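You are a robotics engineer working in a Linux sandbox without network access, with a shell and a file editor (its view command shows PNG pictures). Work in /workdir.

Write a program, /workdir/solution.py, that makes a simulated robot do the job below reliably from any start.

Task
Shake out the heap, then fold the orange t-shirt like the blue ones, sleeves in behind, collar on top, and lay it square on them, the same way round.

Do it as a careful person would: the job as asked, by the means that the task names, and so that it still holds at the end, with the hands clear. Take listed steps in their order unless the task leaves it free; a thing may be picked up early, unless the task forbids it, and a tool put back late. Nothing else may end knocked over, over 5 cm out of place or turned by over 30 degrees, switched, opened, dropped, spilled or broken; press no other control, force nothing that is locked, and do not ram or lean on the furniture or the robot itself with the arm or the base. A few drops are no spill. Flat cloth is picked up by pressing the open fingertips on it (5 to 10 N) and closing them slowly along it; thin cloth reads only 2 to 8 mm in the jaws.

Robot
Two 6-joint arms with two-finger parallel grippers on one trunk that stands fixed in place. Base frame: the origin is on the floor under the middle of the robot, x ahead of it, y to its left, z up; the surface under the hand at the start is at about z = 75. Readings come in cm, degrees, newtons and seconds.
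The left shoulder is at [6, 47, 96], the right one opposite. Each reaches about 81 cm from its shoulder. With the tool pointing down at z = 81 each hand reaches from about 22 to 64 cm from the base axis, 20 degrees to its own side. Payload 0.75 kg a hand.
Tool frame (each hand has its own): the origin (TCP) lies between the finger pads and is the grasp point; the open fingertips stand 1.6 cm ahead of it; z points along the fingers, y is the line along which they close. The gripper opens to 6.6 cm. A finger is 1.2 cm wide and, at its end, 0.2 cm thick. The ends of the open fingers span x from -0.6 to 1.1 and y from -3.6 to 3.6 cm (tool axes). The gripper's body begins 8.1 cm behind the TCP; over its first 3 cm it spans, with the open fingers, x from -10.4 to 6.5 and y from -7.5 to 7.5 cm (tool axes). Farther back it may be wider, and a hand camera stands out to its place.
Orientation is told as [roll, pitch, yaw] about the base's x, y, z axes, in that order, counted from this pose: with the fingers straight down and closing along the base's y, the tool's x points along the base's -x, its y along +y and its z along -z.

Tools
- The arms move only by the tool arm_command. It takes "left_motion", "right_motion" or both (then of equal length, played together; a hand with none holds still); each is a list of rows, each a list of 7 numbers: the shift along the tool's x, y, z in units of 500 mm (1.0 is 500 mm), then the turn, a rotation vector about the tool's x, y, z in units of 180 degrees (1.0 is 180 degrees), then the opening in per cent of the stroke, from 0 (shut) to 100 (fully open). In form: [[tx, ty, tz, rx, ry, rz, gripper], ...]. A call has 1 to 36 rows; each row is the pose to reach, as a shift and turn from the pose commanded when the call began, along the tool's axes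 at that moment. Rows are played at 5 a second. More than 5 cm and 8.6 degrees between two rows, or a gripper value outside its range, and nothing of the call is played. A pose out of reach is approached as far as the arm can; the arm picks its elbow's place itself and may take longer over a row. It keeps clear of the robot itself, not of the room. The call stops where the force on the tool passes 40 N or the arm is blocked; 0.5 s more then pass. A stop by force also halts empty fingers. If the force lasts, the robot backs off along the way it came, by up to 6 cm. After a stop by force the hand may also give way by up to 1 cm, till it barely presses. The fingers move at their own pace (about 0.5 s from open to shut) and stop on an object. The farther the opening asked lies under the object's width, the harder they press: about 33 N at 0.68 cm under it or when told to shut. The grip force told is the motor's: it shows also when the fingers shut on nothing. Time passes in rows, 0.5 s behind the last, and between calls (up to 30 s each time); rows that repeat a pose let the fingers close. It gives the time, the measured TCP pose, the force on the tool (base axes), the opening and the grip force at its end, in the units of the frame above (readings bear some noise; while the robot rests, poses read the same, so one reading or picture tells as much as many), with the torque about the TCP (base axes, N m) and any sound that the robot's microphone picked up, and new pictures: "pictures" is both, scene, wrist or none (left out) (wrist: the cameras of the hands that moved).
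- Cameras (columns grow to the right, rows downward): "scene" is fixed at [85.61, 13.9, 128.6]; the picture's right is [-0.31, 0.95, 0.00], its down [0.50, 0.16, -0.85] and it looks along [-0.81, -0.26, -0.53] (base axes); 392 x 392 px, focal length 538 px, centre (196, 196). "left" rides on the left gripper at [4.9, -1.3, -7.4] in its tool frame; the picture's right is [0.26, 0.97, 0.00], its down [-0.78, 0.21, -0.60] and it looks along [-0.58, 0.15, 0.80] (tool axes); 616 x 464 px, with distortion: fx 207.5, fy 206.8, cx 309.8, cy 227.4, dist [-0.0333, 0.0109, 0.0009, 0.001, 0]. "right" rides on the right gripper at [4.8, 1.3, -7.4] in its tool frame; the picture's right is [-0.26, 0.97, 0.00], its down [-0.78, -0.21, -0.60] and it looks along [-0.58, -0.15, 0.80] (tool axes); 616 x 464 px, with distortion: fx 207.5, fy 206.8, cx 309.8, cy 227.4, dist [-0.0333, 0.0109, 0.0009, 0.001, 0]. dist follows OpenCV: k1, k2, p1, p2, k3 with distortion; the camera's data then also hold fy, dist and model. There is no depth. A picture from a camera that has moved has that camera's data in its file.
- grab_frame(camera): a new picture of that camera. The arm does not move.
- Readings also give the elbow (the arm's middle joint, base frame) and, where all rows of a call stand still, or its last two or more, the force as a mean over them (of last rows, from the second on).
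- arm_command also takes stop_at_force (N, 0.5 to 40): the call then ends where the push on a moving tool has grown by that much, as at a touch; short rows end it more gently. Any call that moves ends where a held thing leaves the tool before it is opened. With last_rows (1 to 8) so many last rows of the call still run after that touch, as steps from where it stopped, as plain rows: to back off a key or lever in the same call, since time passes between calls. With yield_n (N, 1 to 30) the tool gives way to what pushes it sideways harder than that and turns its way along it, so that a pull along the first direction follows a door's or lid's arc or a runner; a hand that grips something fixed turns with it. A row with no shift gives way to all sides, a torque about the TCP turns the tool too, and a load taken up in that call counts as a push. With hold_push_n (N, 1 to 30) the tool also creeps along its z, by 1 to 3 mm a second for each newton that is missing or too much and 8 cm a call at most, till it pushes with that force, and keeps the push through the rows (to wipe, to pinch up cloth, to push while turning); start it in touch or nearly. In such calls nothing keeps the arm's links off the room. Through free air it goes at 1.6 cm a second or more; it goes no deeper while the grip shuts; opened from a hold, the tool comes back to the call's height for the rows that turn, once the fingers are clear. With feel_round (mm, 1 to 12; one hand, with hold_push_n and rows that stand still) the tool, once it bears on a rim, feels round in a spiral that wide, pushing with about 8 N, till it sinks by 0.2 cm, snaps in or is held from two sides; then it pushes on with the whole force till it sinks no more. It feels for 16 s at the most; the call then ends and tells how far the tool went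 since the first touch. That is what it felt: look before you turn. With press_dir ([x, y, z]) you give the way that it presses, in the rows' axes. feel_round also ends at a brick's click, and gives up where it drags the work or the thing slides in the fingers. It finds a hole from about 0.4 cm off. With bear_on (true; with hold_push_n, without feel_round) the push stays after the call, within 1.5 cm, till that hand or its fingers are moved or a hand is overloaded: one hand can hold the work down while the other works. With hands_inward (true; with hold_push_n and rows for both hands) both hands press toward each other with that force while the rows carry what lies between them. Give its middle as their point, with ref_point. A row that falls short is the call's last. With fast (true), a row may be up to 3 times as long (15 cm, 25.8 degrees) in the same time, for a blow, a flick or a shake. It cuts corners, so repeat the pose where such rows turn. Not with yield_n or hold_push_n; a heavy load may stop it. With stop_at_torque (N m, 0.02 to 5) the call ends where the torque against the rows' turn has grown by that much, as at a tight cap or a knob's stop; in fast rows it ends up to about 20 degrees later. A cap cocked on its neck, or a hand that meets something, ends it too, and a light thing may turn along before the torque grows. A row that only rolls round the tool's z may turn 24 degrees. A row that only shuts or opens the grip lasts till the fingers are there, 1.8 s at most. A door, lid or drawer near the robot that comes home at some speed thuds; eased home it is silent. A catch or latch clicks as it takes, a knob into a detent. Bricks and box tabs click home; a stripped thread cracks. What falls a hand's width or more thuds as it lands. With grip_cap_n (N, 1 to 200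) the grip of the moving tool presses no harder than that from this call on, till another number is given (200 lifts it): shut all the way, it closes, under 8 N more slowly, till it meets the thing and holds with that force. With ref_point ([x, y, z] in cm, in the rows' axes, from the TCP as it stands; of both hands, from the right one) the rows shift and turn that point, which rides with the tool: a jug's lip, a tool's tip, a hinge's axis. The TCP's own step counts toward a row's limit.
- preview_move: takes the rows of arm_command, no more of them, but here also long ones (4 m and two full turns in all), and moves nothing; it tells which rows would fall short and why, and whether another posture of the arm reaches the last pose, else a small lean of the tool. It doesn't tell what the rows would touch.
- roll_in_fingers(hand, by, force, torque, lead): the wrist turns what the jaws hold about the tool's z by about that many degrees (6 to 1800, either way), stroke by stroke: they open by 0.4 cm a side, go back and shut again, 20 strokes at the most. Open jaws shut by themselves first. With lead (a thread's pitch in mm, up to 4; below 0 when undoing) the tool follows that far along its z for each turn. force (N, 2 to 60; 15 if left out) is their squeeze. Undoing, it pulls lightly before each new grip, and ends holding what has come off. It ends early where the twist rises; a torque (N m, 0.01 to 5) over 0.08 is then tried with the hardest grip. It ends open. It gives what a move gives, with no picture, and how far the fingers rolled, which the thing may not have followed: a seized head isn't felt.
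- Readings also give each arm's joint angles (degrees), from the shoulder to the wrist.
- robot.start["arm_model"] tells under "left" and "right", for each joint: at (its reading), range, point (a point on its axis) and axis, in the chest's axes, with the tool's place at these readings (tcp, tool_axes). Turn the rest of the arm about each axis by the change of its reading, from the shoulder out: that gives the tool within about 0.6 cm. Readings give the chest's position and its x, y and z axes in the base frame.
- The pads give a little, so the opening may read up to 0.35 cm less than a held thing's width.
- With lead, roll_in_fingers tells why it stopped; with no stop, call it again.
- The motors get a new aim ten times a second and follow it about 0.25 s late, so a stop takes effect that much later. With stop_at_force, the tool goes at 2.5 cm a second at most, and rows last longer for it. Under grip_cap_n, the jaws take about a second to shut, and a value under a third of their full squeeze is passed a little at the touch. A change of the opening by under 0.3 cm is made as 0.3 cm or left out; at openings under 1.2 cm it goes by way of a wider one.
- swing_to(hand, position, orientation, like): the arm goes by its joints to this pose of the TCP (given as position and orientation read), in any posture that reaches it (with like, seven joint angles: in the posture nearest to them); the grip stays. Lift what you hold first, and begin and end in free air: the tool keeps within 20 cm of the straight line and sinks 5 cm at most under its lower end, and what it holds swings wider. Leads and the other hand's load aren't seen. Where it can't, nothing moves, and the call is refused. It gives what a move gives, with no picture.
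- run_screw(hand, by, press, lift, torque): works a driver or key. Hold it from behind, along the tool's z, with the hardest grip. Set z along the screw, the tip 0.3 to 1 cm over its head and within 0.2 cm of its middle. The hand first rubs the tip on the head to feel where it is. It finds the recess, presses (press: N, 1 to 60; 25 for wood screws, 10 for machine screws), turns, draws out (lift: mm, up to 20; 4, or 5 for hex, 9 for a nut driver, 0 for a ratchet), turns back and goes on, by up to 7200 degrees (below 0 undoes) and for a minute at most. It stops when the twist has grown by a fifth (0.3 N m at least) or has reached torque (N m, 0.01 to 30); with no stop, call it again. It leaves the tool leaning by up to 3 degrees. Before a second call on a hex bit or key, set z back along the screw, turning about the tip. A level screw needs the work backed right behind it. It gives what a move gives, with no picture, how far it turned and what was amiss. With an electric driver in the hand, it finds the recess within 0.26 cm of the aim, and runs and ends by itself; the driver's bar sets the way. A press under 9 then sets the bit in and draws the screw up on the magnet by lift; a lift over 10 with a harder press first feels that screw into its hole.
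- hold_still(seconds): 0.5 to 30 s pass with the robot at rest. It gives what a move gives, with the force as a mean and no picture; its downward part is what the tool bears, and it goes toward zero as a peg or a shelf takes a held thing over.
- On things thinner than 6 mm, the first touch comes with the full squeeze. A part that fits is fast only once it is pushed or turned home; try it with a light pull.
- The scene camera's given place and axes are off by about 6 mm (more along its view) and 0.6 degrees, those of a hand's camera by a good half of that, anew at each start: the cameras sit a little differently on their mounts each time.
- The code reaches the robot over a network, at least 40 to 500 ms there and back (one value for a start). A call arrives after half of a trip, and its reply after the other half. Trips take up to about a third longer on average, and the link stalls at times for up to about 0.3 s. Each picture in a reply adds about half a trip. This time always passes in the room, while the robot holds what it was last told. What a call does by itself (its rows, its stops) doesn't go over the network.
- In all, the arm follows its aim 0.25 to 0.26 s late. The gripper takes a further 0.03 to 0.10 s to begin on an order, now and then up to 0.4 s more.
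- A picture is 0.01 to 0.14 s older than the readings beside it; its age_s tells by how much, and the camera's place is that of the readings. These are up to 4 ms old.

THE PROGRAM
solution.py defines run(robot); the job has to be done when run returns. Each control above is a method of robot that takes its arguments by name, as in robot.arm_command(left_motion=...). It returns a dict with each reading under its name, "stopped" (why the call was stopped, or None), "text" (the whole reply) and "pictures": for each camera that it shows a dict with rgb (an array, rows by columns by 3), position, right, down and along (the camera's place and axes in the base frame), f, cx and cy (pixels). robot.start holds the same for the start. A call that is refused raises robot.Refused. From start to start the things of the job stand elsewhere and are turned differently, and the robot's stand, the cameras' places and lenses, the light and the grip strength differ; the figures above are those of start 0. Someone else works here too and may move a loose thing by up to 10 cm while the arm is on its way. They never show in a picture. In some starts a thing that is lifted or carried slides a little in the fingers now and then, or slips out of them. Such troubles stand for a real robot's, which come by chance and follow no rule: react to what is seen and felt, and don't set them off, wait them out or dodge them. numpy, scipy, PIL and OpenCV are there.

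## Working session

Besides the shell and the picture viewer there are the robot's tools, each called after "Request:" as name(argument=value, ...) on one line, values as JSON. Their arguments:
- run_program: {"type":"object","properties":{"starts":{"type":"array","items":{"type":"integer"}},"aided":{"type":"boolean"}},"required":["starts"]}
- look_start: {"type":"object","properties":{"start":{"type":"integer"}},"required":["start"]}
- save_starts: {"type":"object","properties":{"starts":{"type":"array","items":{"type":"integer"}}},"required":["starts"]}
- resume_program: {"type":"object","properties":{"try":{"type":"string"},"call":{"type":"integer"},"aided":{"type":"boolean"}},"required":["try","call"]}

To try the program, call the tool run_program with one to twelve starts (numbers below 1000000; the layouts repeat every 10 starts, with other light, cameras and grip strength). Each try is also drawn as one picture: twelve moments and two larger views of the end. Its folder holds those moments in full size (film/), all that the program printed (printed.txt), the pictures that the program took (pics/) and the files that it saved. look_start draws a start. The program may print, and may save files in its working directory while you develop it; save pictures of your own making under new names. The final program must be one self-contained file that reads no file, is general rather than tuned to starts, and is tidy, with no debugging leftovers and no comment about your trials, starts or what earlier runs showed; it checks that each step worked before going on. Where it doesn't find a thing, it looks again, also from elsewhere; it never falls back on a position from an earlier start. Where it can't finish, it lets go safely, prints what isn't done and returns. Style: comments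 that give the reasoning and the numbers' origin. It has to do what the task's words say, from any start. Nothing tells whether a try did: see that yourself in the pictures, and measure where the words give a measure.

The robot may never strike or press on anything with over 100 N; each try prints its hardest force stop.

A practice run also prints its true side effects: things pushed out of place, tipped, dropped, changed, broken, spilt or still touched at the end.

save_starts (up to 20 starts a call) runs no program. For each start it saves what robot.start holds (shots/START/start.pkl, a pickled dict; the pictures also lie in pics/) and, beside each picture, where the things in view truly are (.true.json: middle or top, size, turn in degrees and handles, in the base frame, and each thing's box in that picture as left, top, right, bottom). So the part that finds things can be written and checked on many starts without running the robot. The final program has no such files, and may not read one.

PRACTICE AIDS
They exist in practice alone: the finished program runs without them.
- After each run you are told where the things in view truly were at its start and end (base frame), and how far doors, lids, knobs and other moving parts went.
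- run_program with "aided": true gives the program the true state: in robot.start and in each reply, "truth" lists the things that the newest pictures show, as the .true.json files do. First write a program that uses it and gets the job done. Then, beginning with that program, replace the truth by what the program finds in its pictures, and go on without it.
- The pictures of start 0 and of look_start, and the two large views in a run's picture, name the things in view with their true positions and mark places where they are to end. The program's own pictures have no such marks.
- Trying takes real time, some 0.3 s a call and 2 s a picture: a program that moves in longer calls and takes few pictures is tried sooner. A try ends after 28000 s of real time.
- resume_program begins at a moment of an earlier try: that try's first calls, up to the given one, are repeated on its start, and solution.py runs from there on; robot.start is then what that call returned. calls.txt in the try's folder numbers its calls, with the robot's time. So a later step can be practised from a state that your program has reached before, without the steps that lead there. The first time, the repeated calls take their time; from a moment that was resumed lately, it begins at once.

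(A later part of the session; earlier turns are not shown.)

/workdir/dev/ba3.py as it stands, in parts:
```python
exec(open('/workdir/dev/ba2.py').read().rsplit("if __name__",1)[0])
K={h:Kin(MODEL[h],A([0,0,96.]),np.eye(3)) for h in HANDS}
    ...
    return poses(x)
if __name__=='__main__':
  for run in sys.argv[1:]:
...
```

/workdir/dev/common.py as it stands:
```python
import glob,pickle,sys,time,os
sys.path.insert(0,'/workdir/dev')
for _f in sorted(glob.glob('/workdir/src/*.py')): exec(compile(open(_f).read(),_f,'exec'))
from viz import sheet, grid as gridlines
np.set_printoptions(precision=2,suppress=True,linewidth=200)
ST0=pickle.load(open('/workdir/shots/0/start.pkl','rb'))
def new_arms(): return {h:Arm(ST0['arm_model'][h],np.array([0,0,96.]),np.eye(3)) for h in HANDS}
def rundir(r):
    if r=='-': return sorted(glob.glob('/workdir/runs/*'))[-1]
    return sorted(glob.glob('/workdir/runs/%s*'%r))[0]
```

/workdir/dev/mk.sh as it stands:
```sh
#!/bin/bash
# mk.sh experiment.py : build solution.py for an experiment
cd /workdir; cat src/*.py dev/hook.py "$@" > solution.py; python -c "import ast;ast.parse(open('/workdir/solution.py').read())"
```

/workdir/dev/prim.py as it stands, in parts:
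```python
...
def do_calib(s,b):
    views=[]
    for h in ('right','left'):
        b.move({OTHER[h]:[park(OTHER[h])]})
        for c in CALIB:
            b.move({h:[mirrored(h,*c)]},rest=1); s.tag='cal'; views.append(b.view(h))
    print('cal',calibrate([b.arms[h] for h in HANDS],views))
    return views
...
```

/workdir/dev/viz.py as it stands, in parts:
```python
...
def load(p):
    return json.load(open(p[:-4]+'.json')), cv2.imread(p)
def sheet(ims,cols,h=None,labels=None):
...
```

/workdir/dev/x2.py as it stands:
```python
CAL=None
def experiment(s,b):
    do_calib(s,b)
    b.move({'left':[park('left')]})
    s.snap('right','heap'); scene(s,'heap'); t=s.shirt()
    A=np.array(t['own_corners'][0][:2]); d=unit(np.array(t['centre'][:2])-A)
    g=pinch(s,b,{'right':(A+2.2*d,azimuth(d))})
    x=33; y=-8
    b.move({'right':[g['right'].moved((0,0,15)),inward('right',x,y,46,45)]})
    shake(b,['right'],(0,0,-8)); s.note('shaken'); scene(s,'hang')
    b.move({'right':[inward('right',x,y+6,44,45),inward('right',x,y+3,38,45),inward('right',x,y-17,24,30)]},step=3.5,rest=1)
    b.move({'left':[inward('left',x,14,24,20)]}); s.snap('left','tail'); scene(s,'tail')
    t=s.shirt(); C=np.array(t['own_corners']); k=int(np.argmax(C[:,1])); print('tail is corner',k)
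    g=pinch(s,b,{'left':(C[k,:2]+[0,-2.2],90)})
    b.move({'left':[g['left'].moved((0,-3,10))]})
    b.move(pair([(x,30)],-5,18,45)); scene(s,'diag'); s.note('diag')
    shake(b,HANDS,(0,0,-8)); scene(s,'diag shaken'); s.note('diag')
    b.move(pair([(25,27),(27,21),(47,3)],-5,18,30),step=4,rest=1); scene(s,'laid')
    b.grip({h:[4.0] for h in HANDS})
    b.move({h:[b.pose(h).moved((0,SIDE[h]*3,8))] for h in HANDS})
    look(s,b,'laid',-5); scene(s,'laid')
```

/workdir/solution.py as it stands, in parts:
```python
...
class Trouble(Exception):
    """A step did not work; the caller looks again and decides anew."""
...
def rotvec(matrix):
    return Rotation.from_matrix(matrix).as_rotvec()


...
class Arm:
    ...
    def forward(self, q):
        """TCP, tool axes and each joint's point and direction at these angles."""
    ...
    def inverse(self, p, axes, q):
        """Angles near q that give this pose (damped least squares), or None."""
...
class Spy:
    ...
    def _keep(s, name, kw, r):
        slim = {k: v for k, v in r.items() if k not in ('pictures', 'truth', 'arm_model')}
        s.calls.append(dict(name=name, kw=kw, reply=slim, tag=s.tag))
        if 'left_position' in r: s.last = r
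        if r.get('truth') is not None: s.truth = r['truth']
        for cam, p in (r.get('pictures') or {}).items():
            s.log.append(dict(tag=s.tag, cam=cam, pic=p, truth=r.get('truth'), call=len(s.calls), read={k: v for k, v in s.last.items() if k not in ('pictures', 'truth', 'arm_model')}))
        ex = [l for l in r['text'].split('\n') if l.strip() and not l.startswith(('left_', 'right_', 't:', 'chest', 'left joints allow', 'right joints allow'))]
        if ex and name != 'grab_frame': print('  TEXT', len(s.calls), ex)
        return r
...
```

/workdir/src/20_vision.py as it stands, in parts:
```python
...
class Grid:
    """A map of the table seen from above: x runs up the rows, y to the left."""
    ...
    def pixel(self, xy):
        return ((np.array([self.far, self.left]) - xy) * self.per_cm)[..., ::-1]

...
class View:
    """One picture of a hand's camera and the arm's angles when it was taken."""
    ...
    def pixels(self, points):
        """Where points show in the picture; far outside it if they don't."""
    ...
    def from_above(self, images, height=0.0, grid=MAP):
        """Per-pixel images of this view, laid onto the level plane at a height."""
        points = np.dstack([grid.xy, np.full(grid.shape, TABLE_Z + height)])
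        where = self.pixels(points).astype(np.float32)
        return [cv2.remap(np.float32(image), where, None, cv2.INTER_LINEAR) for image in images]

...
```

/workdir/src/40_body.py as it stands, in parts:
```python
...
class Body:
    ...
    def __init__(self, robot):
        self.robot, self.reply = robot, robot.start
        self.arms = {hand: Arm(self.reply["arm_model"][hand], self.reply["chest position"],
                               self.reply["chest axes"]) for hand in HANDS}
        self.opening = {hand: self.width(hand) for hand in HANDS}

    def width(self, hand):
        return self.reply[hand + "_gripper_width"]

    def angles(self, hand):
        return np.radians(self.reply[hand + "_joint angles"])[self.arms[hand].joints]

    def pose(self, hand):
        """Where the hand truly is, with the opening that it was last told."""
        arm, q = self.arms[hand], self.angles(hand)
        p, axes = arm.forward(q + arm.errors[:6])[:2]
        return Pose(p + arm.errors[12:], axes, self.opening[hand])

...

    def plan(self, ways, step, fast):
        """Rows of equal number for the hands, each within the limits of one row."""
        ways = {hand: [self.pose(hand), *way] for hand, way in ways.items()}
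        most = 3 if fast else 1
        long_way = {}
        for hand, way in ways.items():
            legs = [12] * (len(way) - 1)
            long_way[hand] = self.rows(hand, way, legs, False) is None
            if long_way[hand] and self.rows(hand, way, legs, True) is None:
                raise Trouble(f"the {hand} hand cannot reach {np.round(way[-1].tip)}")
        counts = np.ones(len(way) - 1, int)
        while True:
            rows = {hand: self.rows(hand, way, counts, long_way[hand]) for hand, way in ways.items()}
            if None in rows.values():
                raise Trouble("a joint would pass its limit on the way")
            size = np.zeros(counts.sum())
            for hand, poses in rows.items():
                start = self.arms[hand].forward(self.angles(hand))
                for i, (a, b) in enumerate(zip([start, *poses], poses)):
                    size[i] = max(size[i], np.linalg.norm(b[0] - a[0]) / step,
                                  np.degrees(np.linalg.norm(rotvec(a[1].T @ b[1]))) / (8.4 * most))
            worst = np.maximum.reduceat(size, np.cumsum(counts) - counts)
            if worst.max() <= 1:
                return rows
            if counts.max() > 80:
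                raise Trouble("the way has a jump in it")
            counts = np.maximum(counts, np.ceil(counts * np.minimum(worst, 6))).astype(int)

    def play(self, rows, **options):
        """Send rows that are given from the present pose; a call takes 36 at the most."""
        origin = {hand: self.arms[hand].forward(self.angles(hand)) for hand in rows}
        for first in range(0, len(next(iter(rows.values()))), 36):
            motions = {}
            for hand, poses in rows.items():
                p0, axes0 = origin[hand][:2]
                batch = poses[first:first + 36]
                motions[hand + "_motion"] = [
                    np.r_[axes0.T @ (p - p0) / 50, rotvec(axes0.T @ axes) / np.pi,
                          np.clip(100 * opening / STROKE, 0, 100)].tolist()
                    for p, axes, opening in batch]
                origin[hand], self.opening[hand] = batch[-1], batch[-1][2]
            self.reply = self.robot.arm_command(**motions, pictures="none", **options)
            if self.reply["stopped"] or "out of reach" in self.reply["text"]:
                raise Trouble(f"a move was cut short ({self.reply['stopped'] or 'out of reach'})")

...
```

Request:
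run_program(starts=[3,4], aided=true)

```text
start 3: the program crashed; ended at 12 s after 9 calls; force stops 0; side effects: none; picture: runs/009_start3/film.png
truly, at the start (base frame, cm): orange t-shirt middle [33.4, -1.8, 77.1], its own corners (two of the hem, then the upper outer ends) [[28.3, -10.4, 75.2], [33.1, -8.3, 77.1], [43.6, -8.6, 75.3], [28.6, 6.9, 75.1]], the middle of its top edge [42.4, -3.7, 75.8], 27% lying open; folded blue t-shirt middle [32.2, -45.6, 78.0], turned -82.0 degrees; test button middle [55.0, 12.0, 77.0], slid to -0.0 (shut 0.0, open 0.3); folded blue t-shirt middle [32.2, -46.1, 76.0], turned -85.0 degrees; battery tester middle [59.0, 12.0, 76.5], turned -90.0 degrees; screwdriver middle [49.2, 26.3, 75.8], turned -70.0 degrees; artificial plant middle [53.3, -61.6, 78.1], turned -129.0 degrees; charger switch middle [65.0, 29.4, 77.9], slid to 0.0 (shut 0.0, open 1.4); tub lid middle [80.8, -49.4, 85.4], turned -90.0 degrees; rechargeable battery middle [72.9, 13.4, 75.9], turned -84.0 degrees; battery charger middle [68.0, 27.0, 76.9], turned -90.0 degrees; green box lid middle [74.7, 13.0, 77.8], turned to -0.0 degrees (shut 0.0, open 115.0)
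truly, at the end (base frame, cm): orange t-shirt middle [33.4, -1.8, 77.1], its own corners (two of the hem, then the upper outer ends) [[28.3, -10.4, 75.2], [33.1, -8.3, 77.1], [43.6, -8.6, 75.3], [28.6, 6.9, 75.1]], the middle of its top edge [42.4, -3.7, 75.8], 27% lying open; folded blue t-shirt middle [32.2, -45.6, 78.0], turned -82.0 degrees; folded blue t-shirt middle [32.2, -46.1, 76.0], turned -85.0 degrees; screwdriver middle [49.2, 26.3, 75.8], turned -70.0 degrees; duster middle [49.0, 48.0, 75.3], its own corners [[40.4, 54.5, 75.1], [40.4, 53.9, 75.3], [40.8, 54.0, 75.4], [41.2, 54.4, 75.6]], 27% lying open; test button middle [55.0, 12.0, 77.0], slid to -0.0 (shut 0.0, open 0.3); battery tester middle [59.0, 12.0, 76.5], turned -90.0 degrees; tester spring middle [57.6, 14.5, 77.5], slid to -0.0 (shut 0.0, open 0.3); tester needle middle [61.2, 12.9, 76.9], turned to 0.0 degrees (shut 0.0, open 85.0)
truly, parts that move: test button slides from 0 (shut) to 3 (open) mm: -0 at the start, -0 to -0 on the way, -0 at the end; charger switch slides from 0 (shut) to 14 (open) mm: 0 at the start, 0 to 0 on the way, 0 at the end; green box lid turns from 0 (shut) to 115 (open) degrees: -0 at the start, -0 to -0 on the way, -0 at the end; tester spring slides from 0 (shut) to 3 (open) mm: -0 at the start, -0 to -0 on the way, -0 at the end; tester needle turns from 0 (shut) to 85 (open) degrees: 0 at the start, 0 to 0 on the way, 0 at the end
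real 13 s, robot 11.8 s, 9 calls, 4 pictures
Traceback (most recent call last):
  File "solution.py", line 553, in run
    try: experiment(s, b)
         ~~~~~~~~~~^^^^^^
  File "solution.py", line 604, in experiment
    do_calib(s,b)
    ~~~~~~~~^^^^^
  File "solution.py", line 566, in do_calib
    b.move({h:[mirrored(h,*c)]},rest=1); s.tag='cal'; views.append(b.view(h))
    ~~~~~~^^^^^^^^^^^^^^^^^^^^^^^^^^^^^
  File "solution.py", line 490, in move
    rows = self.plan(ways, step, fast)
  File "solution.py", line 453, in plan
    raise Trouble("a joint would pass its limit on the way")
<run_path>.Trouble: a joint would pass its limit on the way

start 4: the program crashed; ended at 15 s after 9 calls; force stops 0; side effects: none; picture: runs/009_start4/film.png
truly, at the start (base frame, cm): orange t-shirt middle [37.1, -12.4, 77.1], its own corners (two of the hem, then the upper outer ends) [[28.7, -17.7, 75.2], [33.9, -18.1, 77.1], [43.2, -23.1, 75.3], [36.8, -2.4, 75.1]], the middle of its top edge [44.3, -18.1, 75.8], 27% lying open; folded blue t-shirt middle [37.6, -47.3, 78.0], turned -85.0 degrees; folded blue t-shirt middle [37.6, -48.0, 76.0], turned -88.0 degrees; test button middle [60.0, 7.0, 77.0], slid to -0.0 (shut 0.0, open 0.3); screwdriver middle [54.2, 21.3, 75.8], turned -70.0 degrees
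truly, at the end (base frame, cm): orange t-shirt middle [37.1, -12.4, 77.1], its own corners (two of the hem, then the upper outer ends) [[28.7, -17.7, 75.2], [33.9, -18.1, 77.1], [43.2, -23.1, 75.3], [36.8, -2.4, 75.1]], the middle of its top edge [44.3, -18.1, 75.8], 27% lying open; folded blue t-shirt middle [37.6, -47.3, 78.0], turned -85.0 degrees; folded blue t-shirt middle [37.6, -48.0, 76.0], turned -88.0 degrees; test button middle [60.0, 7.0, 77.0], slid to -0.0 (shut 0.0, open 0.3); duster middle [54.0, 43.0, 75.3], its own corners [[45.4, 49.5, 75.1], [45.4, 48.9, 75.3], [45.8, 49.0, 75.4], [46.2, 49.4, 75.6]], 27% lying open; battery tester middle [64.0, 7.0, 76.5], turned -90.0 degrees; tester spring middle [62.6, 9.5, 77.5], slid to -0.0 (shut 0.0, open 0.3); screwdriver middle [54.2, 21.3, 75.8], turned -70.0 degrees; tester needle middle [66.2, 7.9, 76.9], turned to 0.0 degrees (shut 0.0, open 85.0)
truly, parts that move: test button slides from 0 (shut) to 3 (open) mm: -0 at the start, -0 to -0 on the way, -0 at the end; tester spring slides from 0 (shut) to 3 (open) mm: -0 at the start, -0 to -0 on the way, -0 at the end; tester needle turns from 0 (shut) to 85 (open) degrees: 0 at the start, 0 to 0 on the way, 0 at the end
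real 13 s, robot 14.2 s, 9 calls, 4 pictures
Traceback (most recent call last):
  File "solution.py", line 553, in run
    try: experiment(s, b)
         ~~~~~~~~~~^^^^^^
  File "solution.py", line 604, in experiment
    do_calib(s,b)
    ~~~~~~~~^^^^^
  File "solution.py", line 566, in do_calib
    b.move({h:[mirrored(h,*c)]},rest=1); s.tag='cal'; views.append(b.view(h))
    ~~~~~~^^^^^^^^^^^^^^^^^^^^^^^^^^^^^
  File "solution.py", line 490, in move
    rows = self.plan(ways, step, fast)
  File "solution.py", line 453, in plan
    raise Trouble("a joint would pass its limit on the way")
<run_path>.Trouble: a joint would pass its limit on the way
```

```bash
cd /workdir; python - <<'EOF'
s=open('src/40_body.py').read()
a=s.index('    def plan('); b=s.index('    def play(')
s=s[:a]+'''    def plan(self, ways, step, fast):
        """Rows of equal number for the hands, each within the limits of one row."""
        ways = {hand: [self.pose(hand), *way] for hand, way in ways.items()}
        degrees = 25.0 if fast else 8.4
        counts = np.full(len(next(iter(ways.values()))) - 1, 12)
        long_way = {hand: self.rows(hand, way, counts, False) is None for hand, way in ways.items()}
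        for attempt in range(8):
            rows = {hand: self.rows(hand, way, counts, long_way[hand]) for hand, way in ways.items()}
            size = np.zeros(counts.sum())
            for hand, poses in rows.items():
                if poses is None:
                    raise Trouble(f"the {hand} hand cannot reach {np.round(ways[hand][-1].tip)}")
                start = self.arms[hand].forward(self.angles(hand))
                for i, (a, b) in enumerate(zip([start, *poses], poses)):
                    size[i] = max(size[i], np.linalg.norm(b[0] - a[0]) / step,
                                  np.degrees(np.linalg.norm(rotvec(a[1].T @ b[1]))) / degrees)
            worst = np.maximum.reduceat(size, np.cumsum(counts) - counts)
            if attempt and worst.max() <= 1:
                return rows
            needed = np.clip(np.ceil(counts * worst), 1, 90).astype(int)
            counts = np.maximum(counts, needed) if attempt else needed
        raise Trouble("the way has a jump in it")

'''+s[b:]
open('src/40_body.py','w').write(s)
EOF
cat > dev/fake.py <<'EOF'
"""Kinematic stand-in for the robot, to catch planning bugs: python dev/fake.py [start]"""
import sys,pickle,runpy,numpy as np,os
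from scipy.spatial.transform import Rotation as Rot
class Fake:
    class Refused(Exception): pass
    def __init__(s,G,n):
        s.start=pickle.load(open('/workdir/shots/%d/start.pkl'%n,'rb')); s.G=G; s.t=0
        import json,glob
        s.truth=json.load(open(glob.glob('/workdir/shots/%d/pics/*scene*.true.json'%n)[0]))['things']
        s.arm={h:G['Arm'](s.start['arm_model'][h],[0,0,96.],np.eye(3)) for h in ('left','right')}
        s.q={h:a.rest.copy() for h,a in s.arm.items()}; s.w={h:6.6 for h in s.arm}
    def reply(s):
        r=dict(stopped=None,text='',t=s.t,pictures={})
        for h,a in s.arm.items():
            q=np.zeros(7); q[a.joints]=np.degrees(s.q[h]); r[h+'_joint angles']=q.tolist(); r[h+'_gripper_width']=max(s.w[h],0.3); r[h+'_force']=[0,0,0]; r[h+'_position']=a.forward(s.q[h])[0].tolist()
        return r
    def arm_command(s,**k):
        for h,a in s.arm.items():
            if h+'_motion' not in k: continue
            rows=np.array(k[h+'_motion']); assert len(rows)<=36
            p0,R0=a.forward(s.q[h])[:2]; p,R=p0,R0; m=3 if k.get('fast') else 1
            for r in rows:
                p2=p0+R0@r[:3]*50; R2=R0@Rot.from_rotvec(r[3:6]*np.pi).as_matrix()
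                assert np.linalg.norm(p2-p)<=5*m and np.degrees(Rot.from_matrix(R.T@R2).magnitude())<=8.6*m,(h,r)
                p,R=p2,R2; s.q[h]=a.inverse(p,R,s.q[h]); assert s.q[h] is not None; s.w[h]=r[6]*.066
        s.t+=0.2*len(rows)+0.5
        return s.reply()
    def grab_frame(s,camera): return dict(text='',pictures={camera:s.start['pictures'][camera]},truth=s.truth)
if __name__=='__main__':
    os.makedirs('/tmp/fake',exist_ok=True); os.chdir('/tmp/fake')
    G={'__name__':'sol'}; exec(compile(open('/workdir/solution.py').read(),'/workdir/solution.py','exec'),G)
    G['calibrate']=lambda *a:(999,0.5)
    G['run'](Fake(G,int(sys.argv[1]) if len(sys.argv)>1 else 4))
EOF
dev/mk.sh dev/prim.py dev/x2.py; python dev/fake.py 4 | cut -c1-200 | grep -v '^  T'
```

```text
cal (999, 0.5)
  pinch right [ 30.6 -16.5] yaw 122 lean 0
pushed #32 t 40.2 | r tip [ 30.56 -16.53  76.3 ] F [0 0 0] w 3.50
shut #33 t 41.3 | r tip [ 30.56 -16.53  76.3 ] F [0 0 0] w 0.30
shaken #36 t 46.3 | l tip [ 30.24  35.86 106.42] F [0 0 0] w 0.30 | r tip [ 33.  -8. 121.] F [0 0 0] w 0.30
tail is corner 3
  pinch left [36.8 -4.6] yaw 0 lean 10
pushed #44 t 56.4 | l tip [36.8 -4.6 76.3] F [0 0 0] w 3.50
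shut #45 t 57.5 | l tip [36.8 -4.6 76.3] F [0 0 0] w 0.30
diag #49 t 61.3 | l tip [ 33.  13. 105.] F [0 0 0] w 0.30 | r tip [ 33.   -23.01 105.01] F [0 0 0] w 0.30
diag #51 t 63.8 | l tip [ 33.  13. 105.] F [0 0 0] w 0.30 | r tip [ 33.   -23.01 105.01] F [0 0 0] w 0.30
real 1 s, robot 71.4 s, 59 calls, 25 pictures
```

Request:
run_program(starts=[3,4], aided=true)

```text
start 3: the program ran to its end; ended at 99 s after 59 calls; force stops 0; side effects: none; picture: runs/010_start3/film.png
truly, at the start (base frame, cm): orange t-shirt middle [33.4, -1.8, 77.1], its own corners (two of the hem, then the upper outer ends) [[28.3, -10.4, 75.2], [33.1, -8.3, 77.1], [43.6, -8.6, 75.3], [28.6, 6.9, 75.1]], the middle of its top edge [42.4, -3.7, 75.8], 27% lying open; folded blue t-shirt middle [32.2, -45.6, 78.0], turned -82.0 degrees; test button middle [55.0, 12.0, 77.0], slid to -0.0 (shut 0.0, open 0.3); folded blue t-shirt middle [32.2, -46.1, 76.0], turned -85.0 degrees; battery tester middle [59.0, 12.0, 76.5], turned -90.0 degrees; screwdriver middle [49.2, 26.3, 75.8], turned -70.0 degrees; artificial plant middle [53.3, -61.6, 78.1], turned -129.0 degrees; charger switch middle [65.0, 29.4, 77.9], slid to 0.0 (shut 0.0, open 1.4); tub lid middle [80.8, -49.4, 85.4], turned -90.0 degrees; rechargeable battery middle [72.9, 13.4, 75.9], turned -84.0 degrees; battery charger middle [68.0, 27.0, 76.9], turned -90.0 degrees; green box lid middle [74.7, 13.0, 77.8], turned to -0.0 degrees (shut 0.0, open 115.0)
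truly, at the end (base frame, cm): orange t-shirt middle [40.6, -5.5, 75.9], its own corners (two of the hem, then the upper outer ends) [[46.6, -19.1, 75.2], [40.4, -9.9, 75.8], [51.5, 11.2, 76.2], [23.8, -14.3, 75.6]], the middle of its top edge [32.4, 5.7, 75.3], 67% lying open; folded blue t-shirt middle [32.2, -45.6, 78.0], turned -82.0 degrees; test button middle [55.0, 12.0, 77.0], slid to -0.0 (shut 0.0, open 0.3); folded blue t-shirt middle [32.2, -46.1, 76.0], turned -85.0 degrees; screwdriver middle [49.2, 26.3, 75.8], turned -70.0 degrees; battery tester middle [59.0, 12.0, 76.5], turned -90.0 degrees
truly, parts that move: test button slides from 0 (shut) to 3 (open) mm: -0 at the start, -0 to -0 on the way, -0 at the end; charger switch slides from 0 (shut) to 14 (open) mm: 0 at the start, 0 to 0 on the way, 0 at the end; green box lid turns from 0 (shut) to 115 (open) degrees: -0 at the start, -0 to -0 on the way, -0 at the end; tester spring slides from 0 (shut) to 3 (open) mm: -0 at the start, -0 to -0 on the way, -0 at the end; tester needle turns from 0 (shut) to 85 (open) degrees: 0 at the start, 0 to 0 on the way, 0 at the end
.6 ] F [-4.3 -5.6  9.3] w 3.47
shut #33 t 56.3 | r tip [29.81 -7.88 75.25] F [-1.6 -3.   7. ] w 0.23
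  T 14 shut c [33.4, -1.9, 76.9] top 80.9 [[28.6, -10.6, 75.2], [33.0, -8.1, 76.4], [43.6, -8.7, 75.3], [28.6, 6.9, 75.1]] neck [42.4, -3.7, 75.8] open 0.27
shaken #36 t 63.9 | l tip [ 30.21  35.78 107.02] F [ 1.4 -2.   1. ] w 0.00 | r tip [ 32.55  -8.44 119.81] F [-5.4 -4.7 -5.3] w 0.23
  T 15 hang c [33.0, -9.6, 97.5] top 120.4 [[32.7, -6.3, 115.0], [32.1, -4.0, 100.3], [24.6, -9.1, 83.0], [39.9, -14.0, 91.7]] neck [35.2, -7.4, 84.8] open 0.16
  T 16 tail c [34.0, -17.7, 80.7] top 99.6 [[33.3, -22.4, 94.5], [34.7, -16.2, 81.5], [26.0, -6.2, 75.6], [39.3, -21.6, 75.1]] neck [38.0, -7.8, 75.7] open 0.28
  T 17 tail c [34.0, -17.7, 80.7] top 99.6 [[33.3, -22.4, 94.5], [34.7, -16.2, 81.5], [26.0, -6.2, 75.6], [39.3, -21.6, 75.1]] neck [38.0, -7.8, 75.7] open 0.28
tail is corner 2
  pinch left [26.  -8.4] yaw 0 lean 5
pushed #44 t 75.5 | l tip [25.91 -8.35 75.14] F [-1.4  4.2  5.2] w 3.51
shut #45 t 82.1 | l tip [25.87 -8.57 75.18] F [-3.4  8.7  7.9] w 0.39
  T 18 shut c [33.9, -17.6, 80.6] top 99.6 [[33.2, -22.4, 94.5], [34.6, -16.3, 81.5], [26.0, -7.2, 75.1], [39.3, -21.6, 75.1]] neck [38.0, -7.8, 75.8] open 0.27
  T 19 diag c [33.4, -4.6, 96.0] top 107.0 [[35.9, -20.1, 101.2], [35.8, -9.0, 92.5], [34.1, 13.1, 104.9], [34.4, -13.3, 79.9]] neck [34.0, 6.0, 88.1] open 0.23
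diag #49 t 86.6 | l tip [ 32.73  13.02 105.72] F [ 4.4 -4.7  0.3] w 0.35 | r tip [ 32.55 -22.85 104.59] F [ 0.1  2.4 -2.3] w 0.23
  T 20 diag shaken c [33.2, -4.6, 95.5] top 106.2 [[35.8, -19.9, 100.9], [35.3, -9.1, 92.1], [33.8, 13.3, 104.1], [33.2, -13.7, 79.5]] neck [34.0, 5.9, 87.4] open 0.21
diag #51 t 89.6 | l tip [ 32.39  13.17 104.99] F [ 0.2 -1.7 -3.4] w 0.35 | r tip [ 32.68 -22.8  104.46] F [ 0.6  1.1 -3.4] w 0.23
  T 21 laid c [40.3, -5.0, 76.5] top 80.3 [[46.7, -19.4, 75.9], [40.5, -9.8, 75.8], [48.6, 12.7, 78.2], [23.9, -14.3, 75.6]] neck [32.2, 5.7, 75.3] open 0.62
  T 22 laid c [40.6, -5.5, 75.9] top 78.2 [[46.6, -19.1, 75.2], [40.4, -9.9, 75.8], [51.5, 11.2, 76.2], [23.8, -14.3, 75.6]] neck [32.4, 5.7, 75.3] open 0.67
  T 23 laid c [40.6, -5.5, 75.9] top 78.2 [[46.6, -19.1, 75.2], [40.4, -9.9, 75.8], [51.5, 11.2, 76.2], [23.8, -14.3, 75.6]] neck [32.4, 5.7, 75.3] open 0.67
  T 24 laid c [40.6, -5.5, 75.9] top 78.2 [[46.6, -19.1, 75.2], [40.4, -9.9, 75.8], [51.5, 11.2, 76.2], [23.8, -14.3, 75.6]] neck [32.4, 5.7, 75.3] open 0.67
real 222 s, robot 98.6 s, 59 calls, 25 pictures

start 4: the program ran to its end; ended at 116 s after 59 calls; force stops 0; side effects: none; picture: runs/010_start4/film.png
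truly, at the start (base frame, cm): orange t-shirt middle [37.1, -12.4, 77.1], its own corners (two of the hem, then the upper outer ends) [[28.7, -17.7, 75.2], [33.9, -18.1, 77.1], [43.2, -23.1, 75.3], [36.8, -2.4, 75.1]], the middle of its top edge [44.3, -18.1, 75.8], 27% lying open; folded blue t-shirt middle [37.6, -47.3, 78.0], turned -85.0 degrees; folded blue t-shirt middle [37.6, -48.0, 76.0], turned -88.0 degrees; test button middle [60.0, 7.0, 77.0], slid to -0.0 (shut 0.0, open 0.3); screwdriver middle [54.2, 21.3, 75.8], turned -70.0 degrees
truly, at the end (base frame, cm): orange t-shirt middle [39.0, 12.9, 77.1], its own corners (two of the hem, then the upper outer ends) [[32.8, 22.8, 75.9], [32.1, 13.6, 80.9], [34.0, 5.6, 75.1], [36.4, 17.3, 75.1]], the middle of its top edge [34.7, 9.9, 75.2], 25% lying open; folded blue t-shirt middle [37.6, -47.3, 78.0], turned -85.0 degrees; screwdriver middle [54.2, 21.3, 75.8], turned -70.0 degrees; folded blue t-shirt middle [37.6, -48.0, 76.0], turned -88.0 degrees; test button middle [60.0, 7.0, 77.0], slid to -0.0 (shut 0.0, open 0.3)
truly, parts that move: test button slides from 0 (shut) to 3 (open) mm: -0 at the start, -0 to -0 on the way, -0 at the end; tester spring slides from 0 (shut) to 3 (open) mm: -0 at the start, -0 to -0 on the way, -0 at the end; tester needle turns from 0 (shut) to 85 (open) degrees: 0 at the start, 0 to 0 on the way, 0 at the end; charger switch slides from 0 (shut) to 14 (open) mm: 0 at the start, 0 to 0 on the way, 0 at the end; green box lid turns from 0 (shut) to 115 (open) degrees: -0 at the start, -0 to -0 on the way, -0 at the end
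-16.07  75.72] F [-0.7  0.2  6.7] w 3.49
shut #33 t 69.0 | r tip [ 30.79 -16.02  75.65] F [1.3 1.5 7.4] w 0.18
  T 14 shut c [36.5, -12.8, 76.8] top 80.8 [[27.3, -18.3, 75.2], [33.5, -18.7, 76.0], [43.4, -23.1, 75.3], [36.6, -2.4, 75.1]] neck [44.2, -18.0, 75.9] open 0.27
shaken #36 t 75.6 | l tip [ 30.02  35.35 106.91] F [ 0.8 -1.6  0.1] w 0.00 | r tip [ 33.3   -7.65 119.89] F [-4.1 -3.8 -5.2] w 0.00
  T 15 hang c [36.5, -12.7, 76.9] top 80.8 [[27.1, -18.4, 75.2], [33.5, -18.6, 76.2], [43.4, -23.1, 75.3], [36.6, -2.4, 75.2]] neck [44.2, -18.0, 75.8] open 0.28
  T 16 tail c [36.5, -12.7, 76.9] top 80.8 [[27.1, -18.4, 75.2], [33.5, -18.6, 76.2], [43.4, -23.1, 75.3], [36.6, -2.4, 75.2]] neck [44.2, -18.0, 75.8] open 0.28
  T 17 tail c [36.5, -12.7, 76.9] top 80.8 [[27.1, -18.4, 75.2], [33.5, -18.6, 76.2], [43.4, -23.1, 75.3], [36.6, -2.4, 75.2]] neck [44.2, -18.0, 75.8] open 0.28
tail is corner 3
  pinch left [36.6 -4.6] yaw 0 lean 10
pushed #44 t 90.1 | l tip [36.66 -5.18 76.04] F [-4.4  9.4  6.4] w 3.49
shut #45 t 93.0 | l tip [36.89 -5.51 76.02] F [-4.4  9.1  7.6] w 0.39
  T 18 shut c [36.3, -11.6, 76.7] top 80.3 [[27.1, -17.0, 75.2], [33.2, -17.6, 76.5], [42.8, -22.7, 75.4], [37.1, -2.1, 75.2]] neck [43.9, -17.7, 75.8] open 0.27
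  T 19 diag c [33.0, 12.4, 96.3] top 107.7 [[30.8, 18.9, 88.3], [27.8, 10.9, 91.6], [36.4, 5.4, 88.8], [37.5, 16.5, 84.1]] neck [38.2, 8.6, 91.0] open 0.16
diag #49 t 98.4 | l tip [ 32.88  13.25 105.99] F [ 4.2 -3.9  0.9] w 0.37 | r tip [ 32.68 -23.05 104.17] F [-0.2  0.7 -2.7] w 0.00
  T 20 diag shaken c [32.8, 12.9, 95.6] top 107.0 [[30.8, 19.3, 87.6], [27.4, 11.0, 90.9], [36.5, 6.7, 88.0], [37.5, 16.1, 83.4]] neck [38.0, 9.9, 90.2] open 0.16
diag #51 t 102.1 | l tip [ 32.49  13.7  105.33] F [-1.1  0.  -4.9] w 0.37 | r tip [ 32.9  -23.22 104.42] F [ 0.8 -0.6 -3.3] w 0.00
  T 21 laid c [39.1, 13.0, 77.4] top 81.6 [[33.0, 22.8, 76.1], [32.2, 13.7, 81.0], [34.0, 5.6, 75.1], [36.4, 17.3, 75.1]] neck [34.7, 9.9, 75.2] open 0.24
  T 22 laid c [39.0, 12.9, 77.1] top 81.5 [[32.8, 22.8, 75.9], [32.1, 13.6, 80.9], [34.0, 5.6, 75.1], [36.4, 17.3, 75.1]] neck [34.7, 9.9, 75.2] open 0.25
  T 23 laid c [39.0, 12.9, 77.1] top 81.5 [[32.8, 22.8, 75.9], [32.1, 13.6, 80.9], [34.0, 5.6, 75.1], [36.4, 17.3, 75.1]] neck [34.7, 9.9, 75.2] open 0.25
  T 24 laid c [39.0, 12.9, 77.1] top 81.5 [[32.8, 22.8, 75.9], [32.1, 13.6, 80.9], [34.0, 5.6, 75.1], [36.4, 17.3, 75.1]] neck [34.7, 9.9, 75.2] open 0.25
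real 214 s, robot 113.4 s, 59 calls, 25 pictures
```

View /workdir/runs/010_start3/film.png

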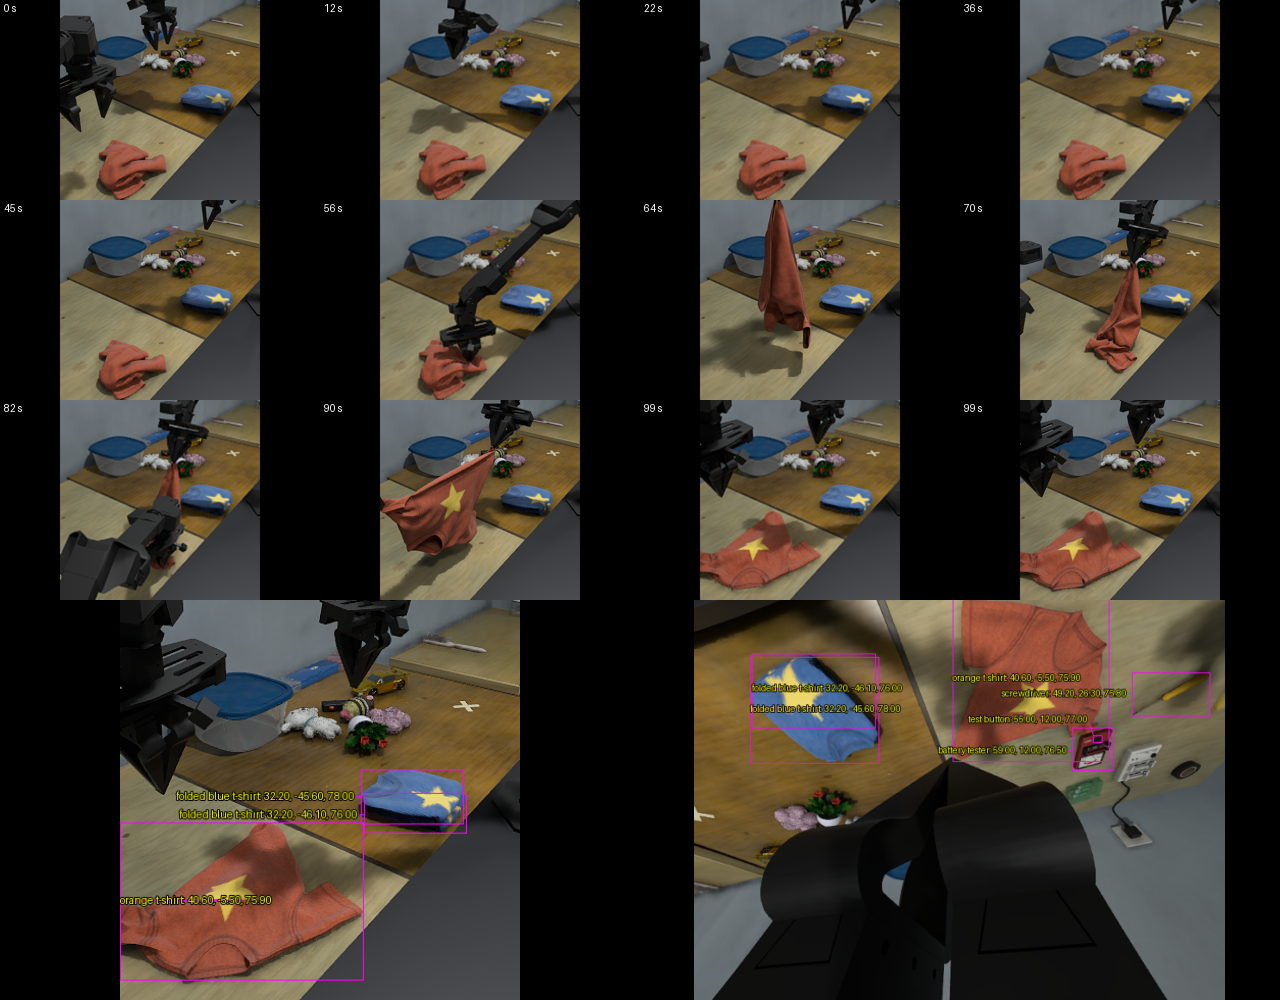

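```bash
cd /workdir; head -5 runs/010_start3/printed.txt | cut -c1-200; head -5 runs/010_start4/printed.txt | cut -c1-200; cat runs/010_start3/calls.txt | awk '{printf "%s:%s ",$1,$2}'; python - <<'EOF'
import sys; sys.path.insert(0,'dev')
from viz import *
l3=pickle.load(open('runs/010_start3/log.pkl','rb')); l4=pickle.load(open('runs/010_start4/log.pkl','rb'))
ims=[l3[i]['pic']['rgb'][...,::-1] for i in (14,16,18,22,23)]+[l4[14]['pic']['rgb'][...,::-1]]
cv2.imwrite('pics/a.png',sheet(ims,3,h=380))
EOF
```

```text
cal (2572, 0.44825411722866176)
  T 12 heap c [33.4, -1.8, 77.1] top 81.2 [[28.3, -10.4, 75.2], [33.1, -8.3, 77.1], [43.6, -8.6, 75.3], [28.6, 6.9, 75.1]] neck [42.4, -3.7, 75.8] open 0.27
  T 13 heap c [33.4, -1.8, 77.1] top 81.2 [[28.3, -10.4, 75.2], [33.1, -8.3, 77.1], [43.6, -8.6, 75.3], [28.6, 6.9, 75.1]] neck [42.4, -3.7, 75.8] open 0.27
  pinch right [29.4 -8.5] yaw -31 lean 0
pushed #32 t 50.0 | r tip [29.58 -8.05 75.6 ] F [-4.3 -5.6  9.3] w 3.47
cal (2157, 0.5438647720651761)
  T 12 heap c [37.1, -12.4, 77.1] top 81.2 [[28.7, -17.7, 75.2], [33.9, -18.1, 77.1], [43.2, -23.1, 75.3], [36.8, -2.4, 75.1]] neck [44.3, -18.1, 75.8] open 0.27
  T 13 heap c [37.1, -12.4, 77.1] top 81.2 [[28.7, -17.7, 75.2], [33.9, -18.1, 77.1], [43.2, -23.1, 75.3], [36.8, -2.4, 75.1]] neck [44.3, -18.1, 75.8] open 0.27
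  pinch right [ 30.6 -16.5] yaw 122 lean 0
pushed #32 t 61.9 | r tip [ 30.63 -16.07  75.72] F [-0.7  0.2  6.7] w 3.49
1:2.0 2:3.9 3:4.0 4:6.1 5:6.3 6:8.4 7:8.5 8:11.8 9:12.0 10:17.3 11:17.4 12:19.3 13:19.5 14:20.8 15:22.4 16:22.6 17:24.6 18:24.8 19:26.9 20:27.0 21:30.3 22:30.5 23:35.8 24:35.9 25:37.8 26:37.9 27:44.8 28:44.9 29:45.0 30:47.6 31:48.6 32:50.0 33:56.3 34:56.4 35:61.2 36:63.9 37:64.0 38:67.2 39:69.4 40:69.6 41:69.8 42:73.0 43:74.0 44:75.5 45:82.1 46:82.2 47:83.6 48:86.6 49:86.8 50:89.6 51:89.7 52:93.1 53:93.2 54:94.3 55:95.4 56:98.6 57:98.7 58:98.9 59:99.1 
```

View /workdir/pics/a.png

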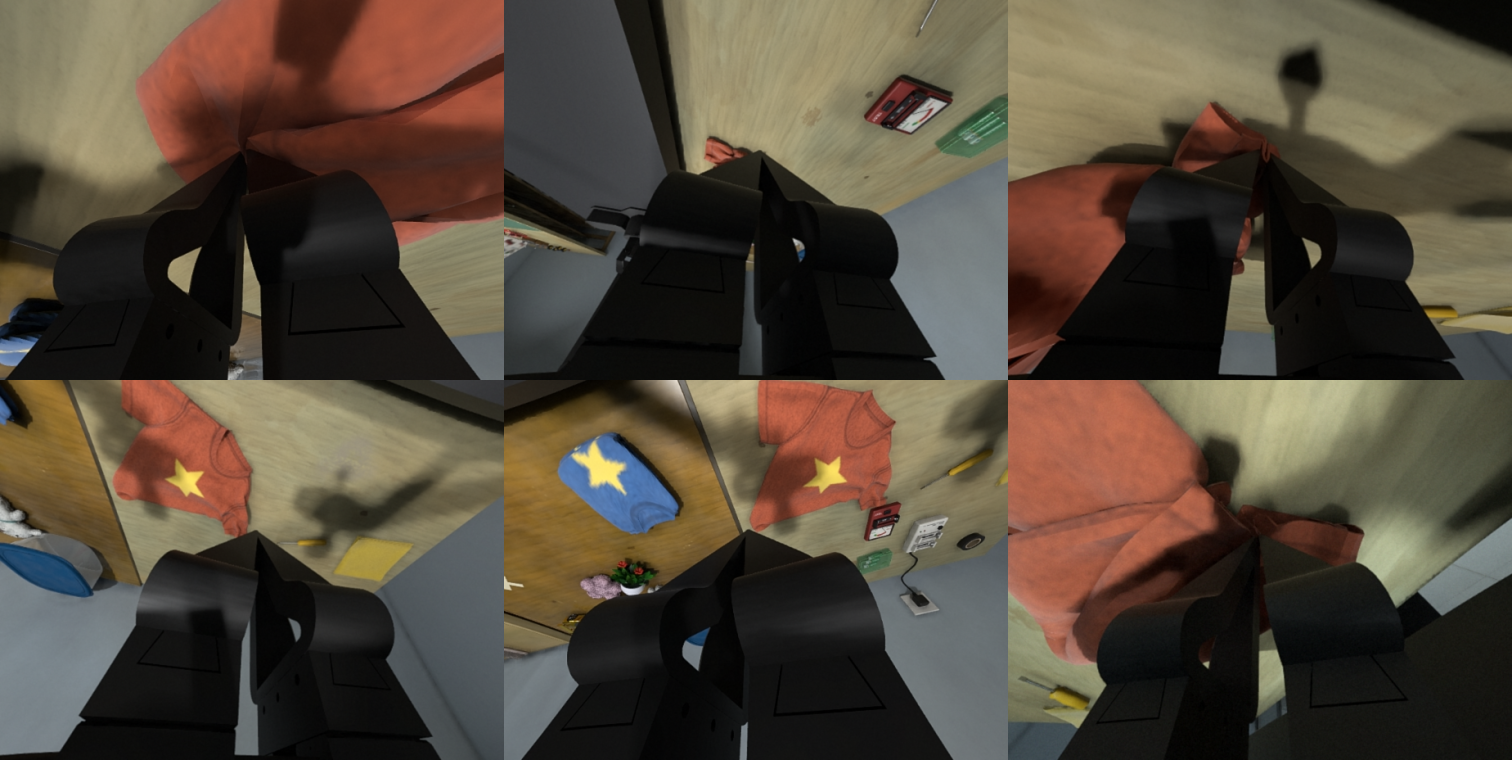

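```bash
cd /workdir; cat >> dev/common.py <<'EOF'
def load_views(run,cal=None):
    d=rundir(run); log=pickle.load(open(d+'/log.pkl','rb')); arms=new_arms()
    for h,e in pickle.load(open(cal or d+'/cal.pkl','rb')).items(): arms[h].errors=e
    V=[]
    for l in log:
        v=None
        if l['cam']!='scene':
            a=arms[l['cam']]; v=View(l['pic'],a,np.radians(l['read'][l['cam']+'_joint angles'])[a.joints]); v.tag=l['tag']; v.cam=l['cam']; v.truth=l['truth']
        V.append(v)
    return V,log
def topview(v,xr,yr,s=12,z=0.4,truth=True):
    g=Grid(xr,yr,s); o=np.uint8(np.clip(v.from_above([v.rgb],z,g)[0],0,255))[...,::-1].copy()
    for x in range(int(np.ceil(xr[0]/5))*5,int(xr[1])+1,5):
        for y in range(int(np.ceil(yr[0]/5))*5,int(yr[1])+1,5):
            c,r=np.int32(g.pixel(np.array([x,y],float))); cv2.drawMarker(o,(int(c),int(r)),(255,255,255),cv2.MARKER_CROSS,7 if (x%10 or y%10) else 13)
            if y%10==0 and x==int(xr[1])//5*5-5: cv2.putText(o,str(y),(int(c)+2,int(r)-4),0,0.45,(0,255,255),1)
            if x%10==0 and y==int(yr[1])//5*5-5: cv2.putText(o,str(x),(int(c)-24,int(r)-2),0,0.45,(0,255,255),1)
    for t in (v.truth or []) if truth else []:
        if 'orange' in t['name'] and 'own_corners' in t:
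            for p in t['own_corners']+[t['neck']]: cv2.circle(o,tuple(int(k) for k in g.pixel(np.array(p[:2]))),3,(255,0,0),-1)
    return o
EOF
cat > dev/top.py <<'EOF'
# top.py run idxlist cols px/cm "(xr,yr,z)" : calibrated top views (scene pictures as they are)
exec(open('/workdir/dev/common.py').read())
V,log=load_views(sys.argv[1]); sel=eval(sys.argv[2]); cols=int(sys.argv[3]); s=float(sys.argv[4])
xr,yr,z=eval(sys.argv[5]) if len(sys.argv)>5 else ((17,62),(-30,20),0.4)
H=int((xr[1]-xr[0])*s)
ims=[topview(V[i],xr,yr,s,z) if V[i] else cv2.resize(log[i]['pic']['rgb'][...,::-1],(H,H)) for i in sel]
cv2.imwrite('/workdir/pics/a.png',sheet(ims,cols,labels=['%d %s %s'%(i,log[i]['cam'],log[i]['tag']) for i in sel]))
EOF
python dev/top.py 010_start3 [22,23] 2 13
```

```text
(no output)
```

View /workdir/pics/a.png

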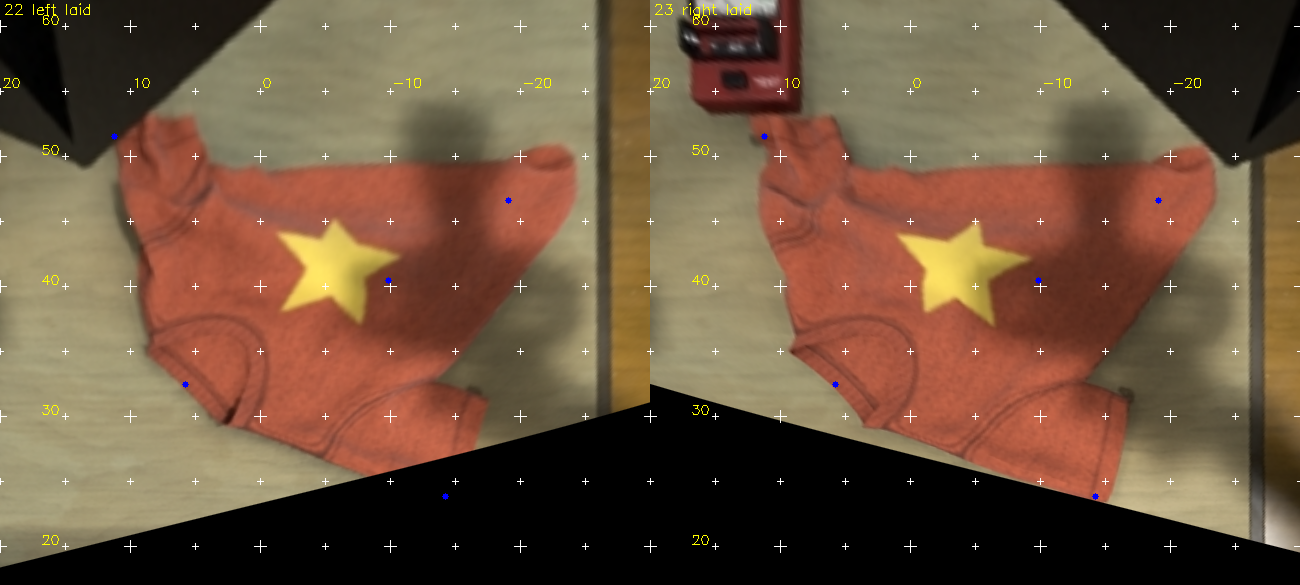

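```bash
cd /workdir; python - <<'EOF'
exec(open('/workdir/dev/common.py').read())
V,log=load_views('010_start3')
ims=[]
for i in (0,3,5,16):
    v=V[i]; o=v.rgb[...,::-1].copy(); o=np.uint8(255*(o/255.)**0.6)
    for x,z,c in ((17,83,(0,0,255)),(19,83,(0,255,255)),(21,83,(0,255,0)),(17,75,(255,0,0)),(20,75,(255,255,0))):
        P=np.array([[x,y,z] for y in np.arange(-60,60,1.)]); 
        for u in v.pixels(P): cv2.circle(o,(int(u[0]),int(u[1])),1,c,-1)
    ims.append(o); print(i,v.p)
cv2.imwrite('pics/a.png',sheet(ims,2))
EOF
```

```text
0 [ 25.36 -18.92 114.38]
3 [ 48.4  -22.4  107.49]
5 [ 23.62 -27.25 117.01]
16 [ 31.85  21.88 105.84]
```

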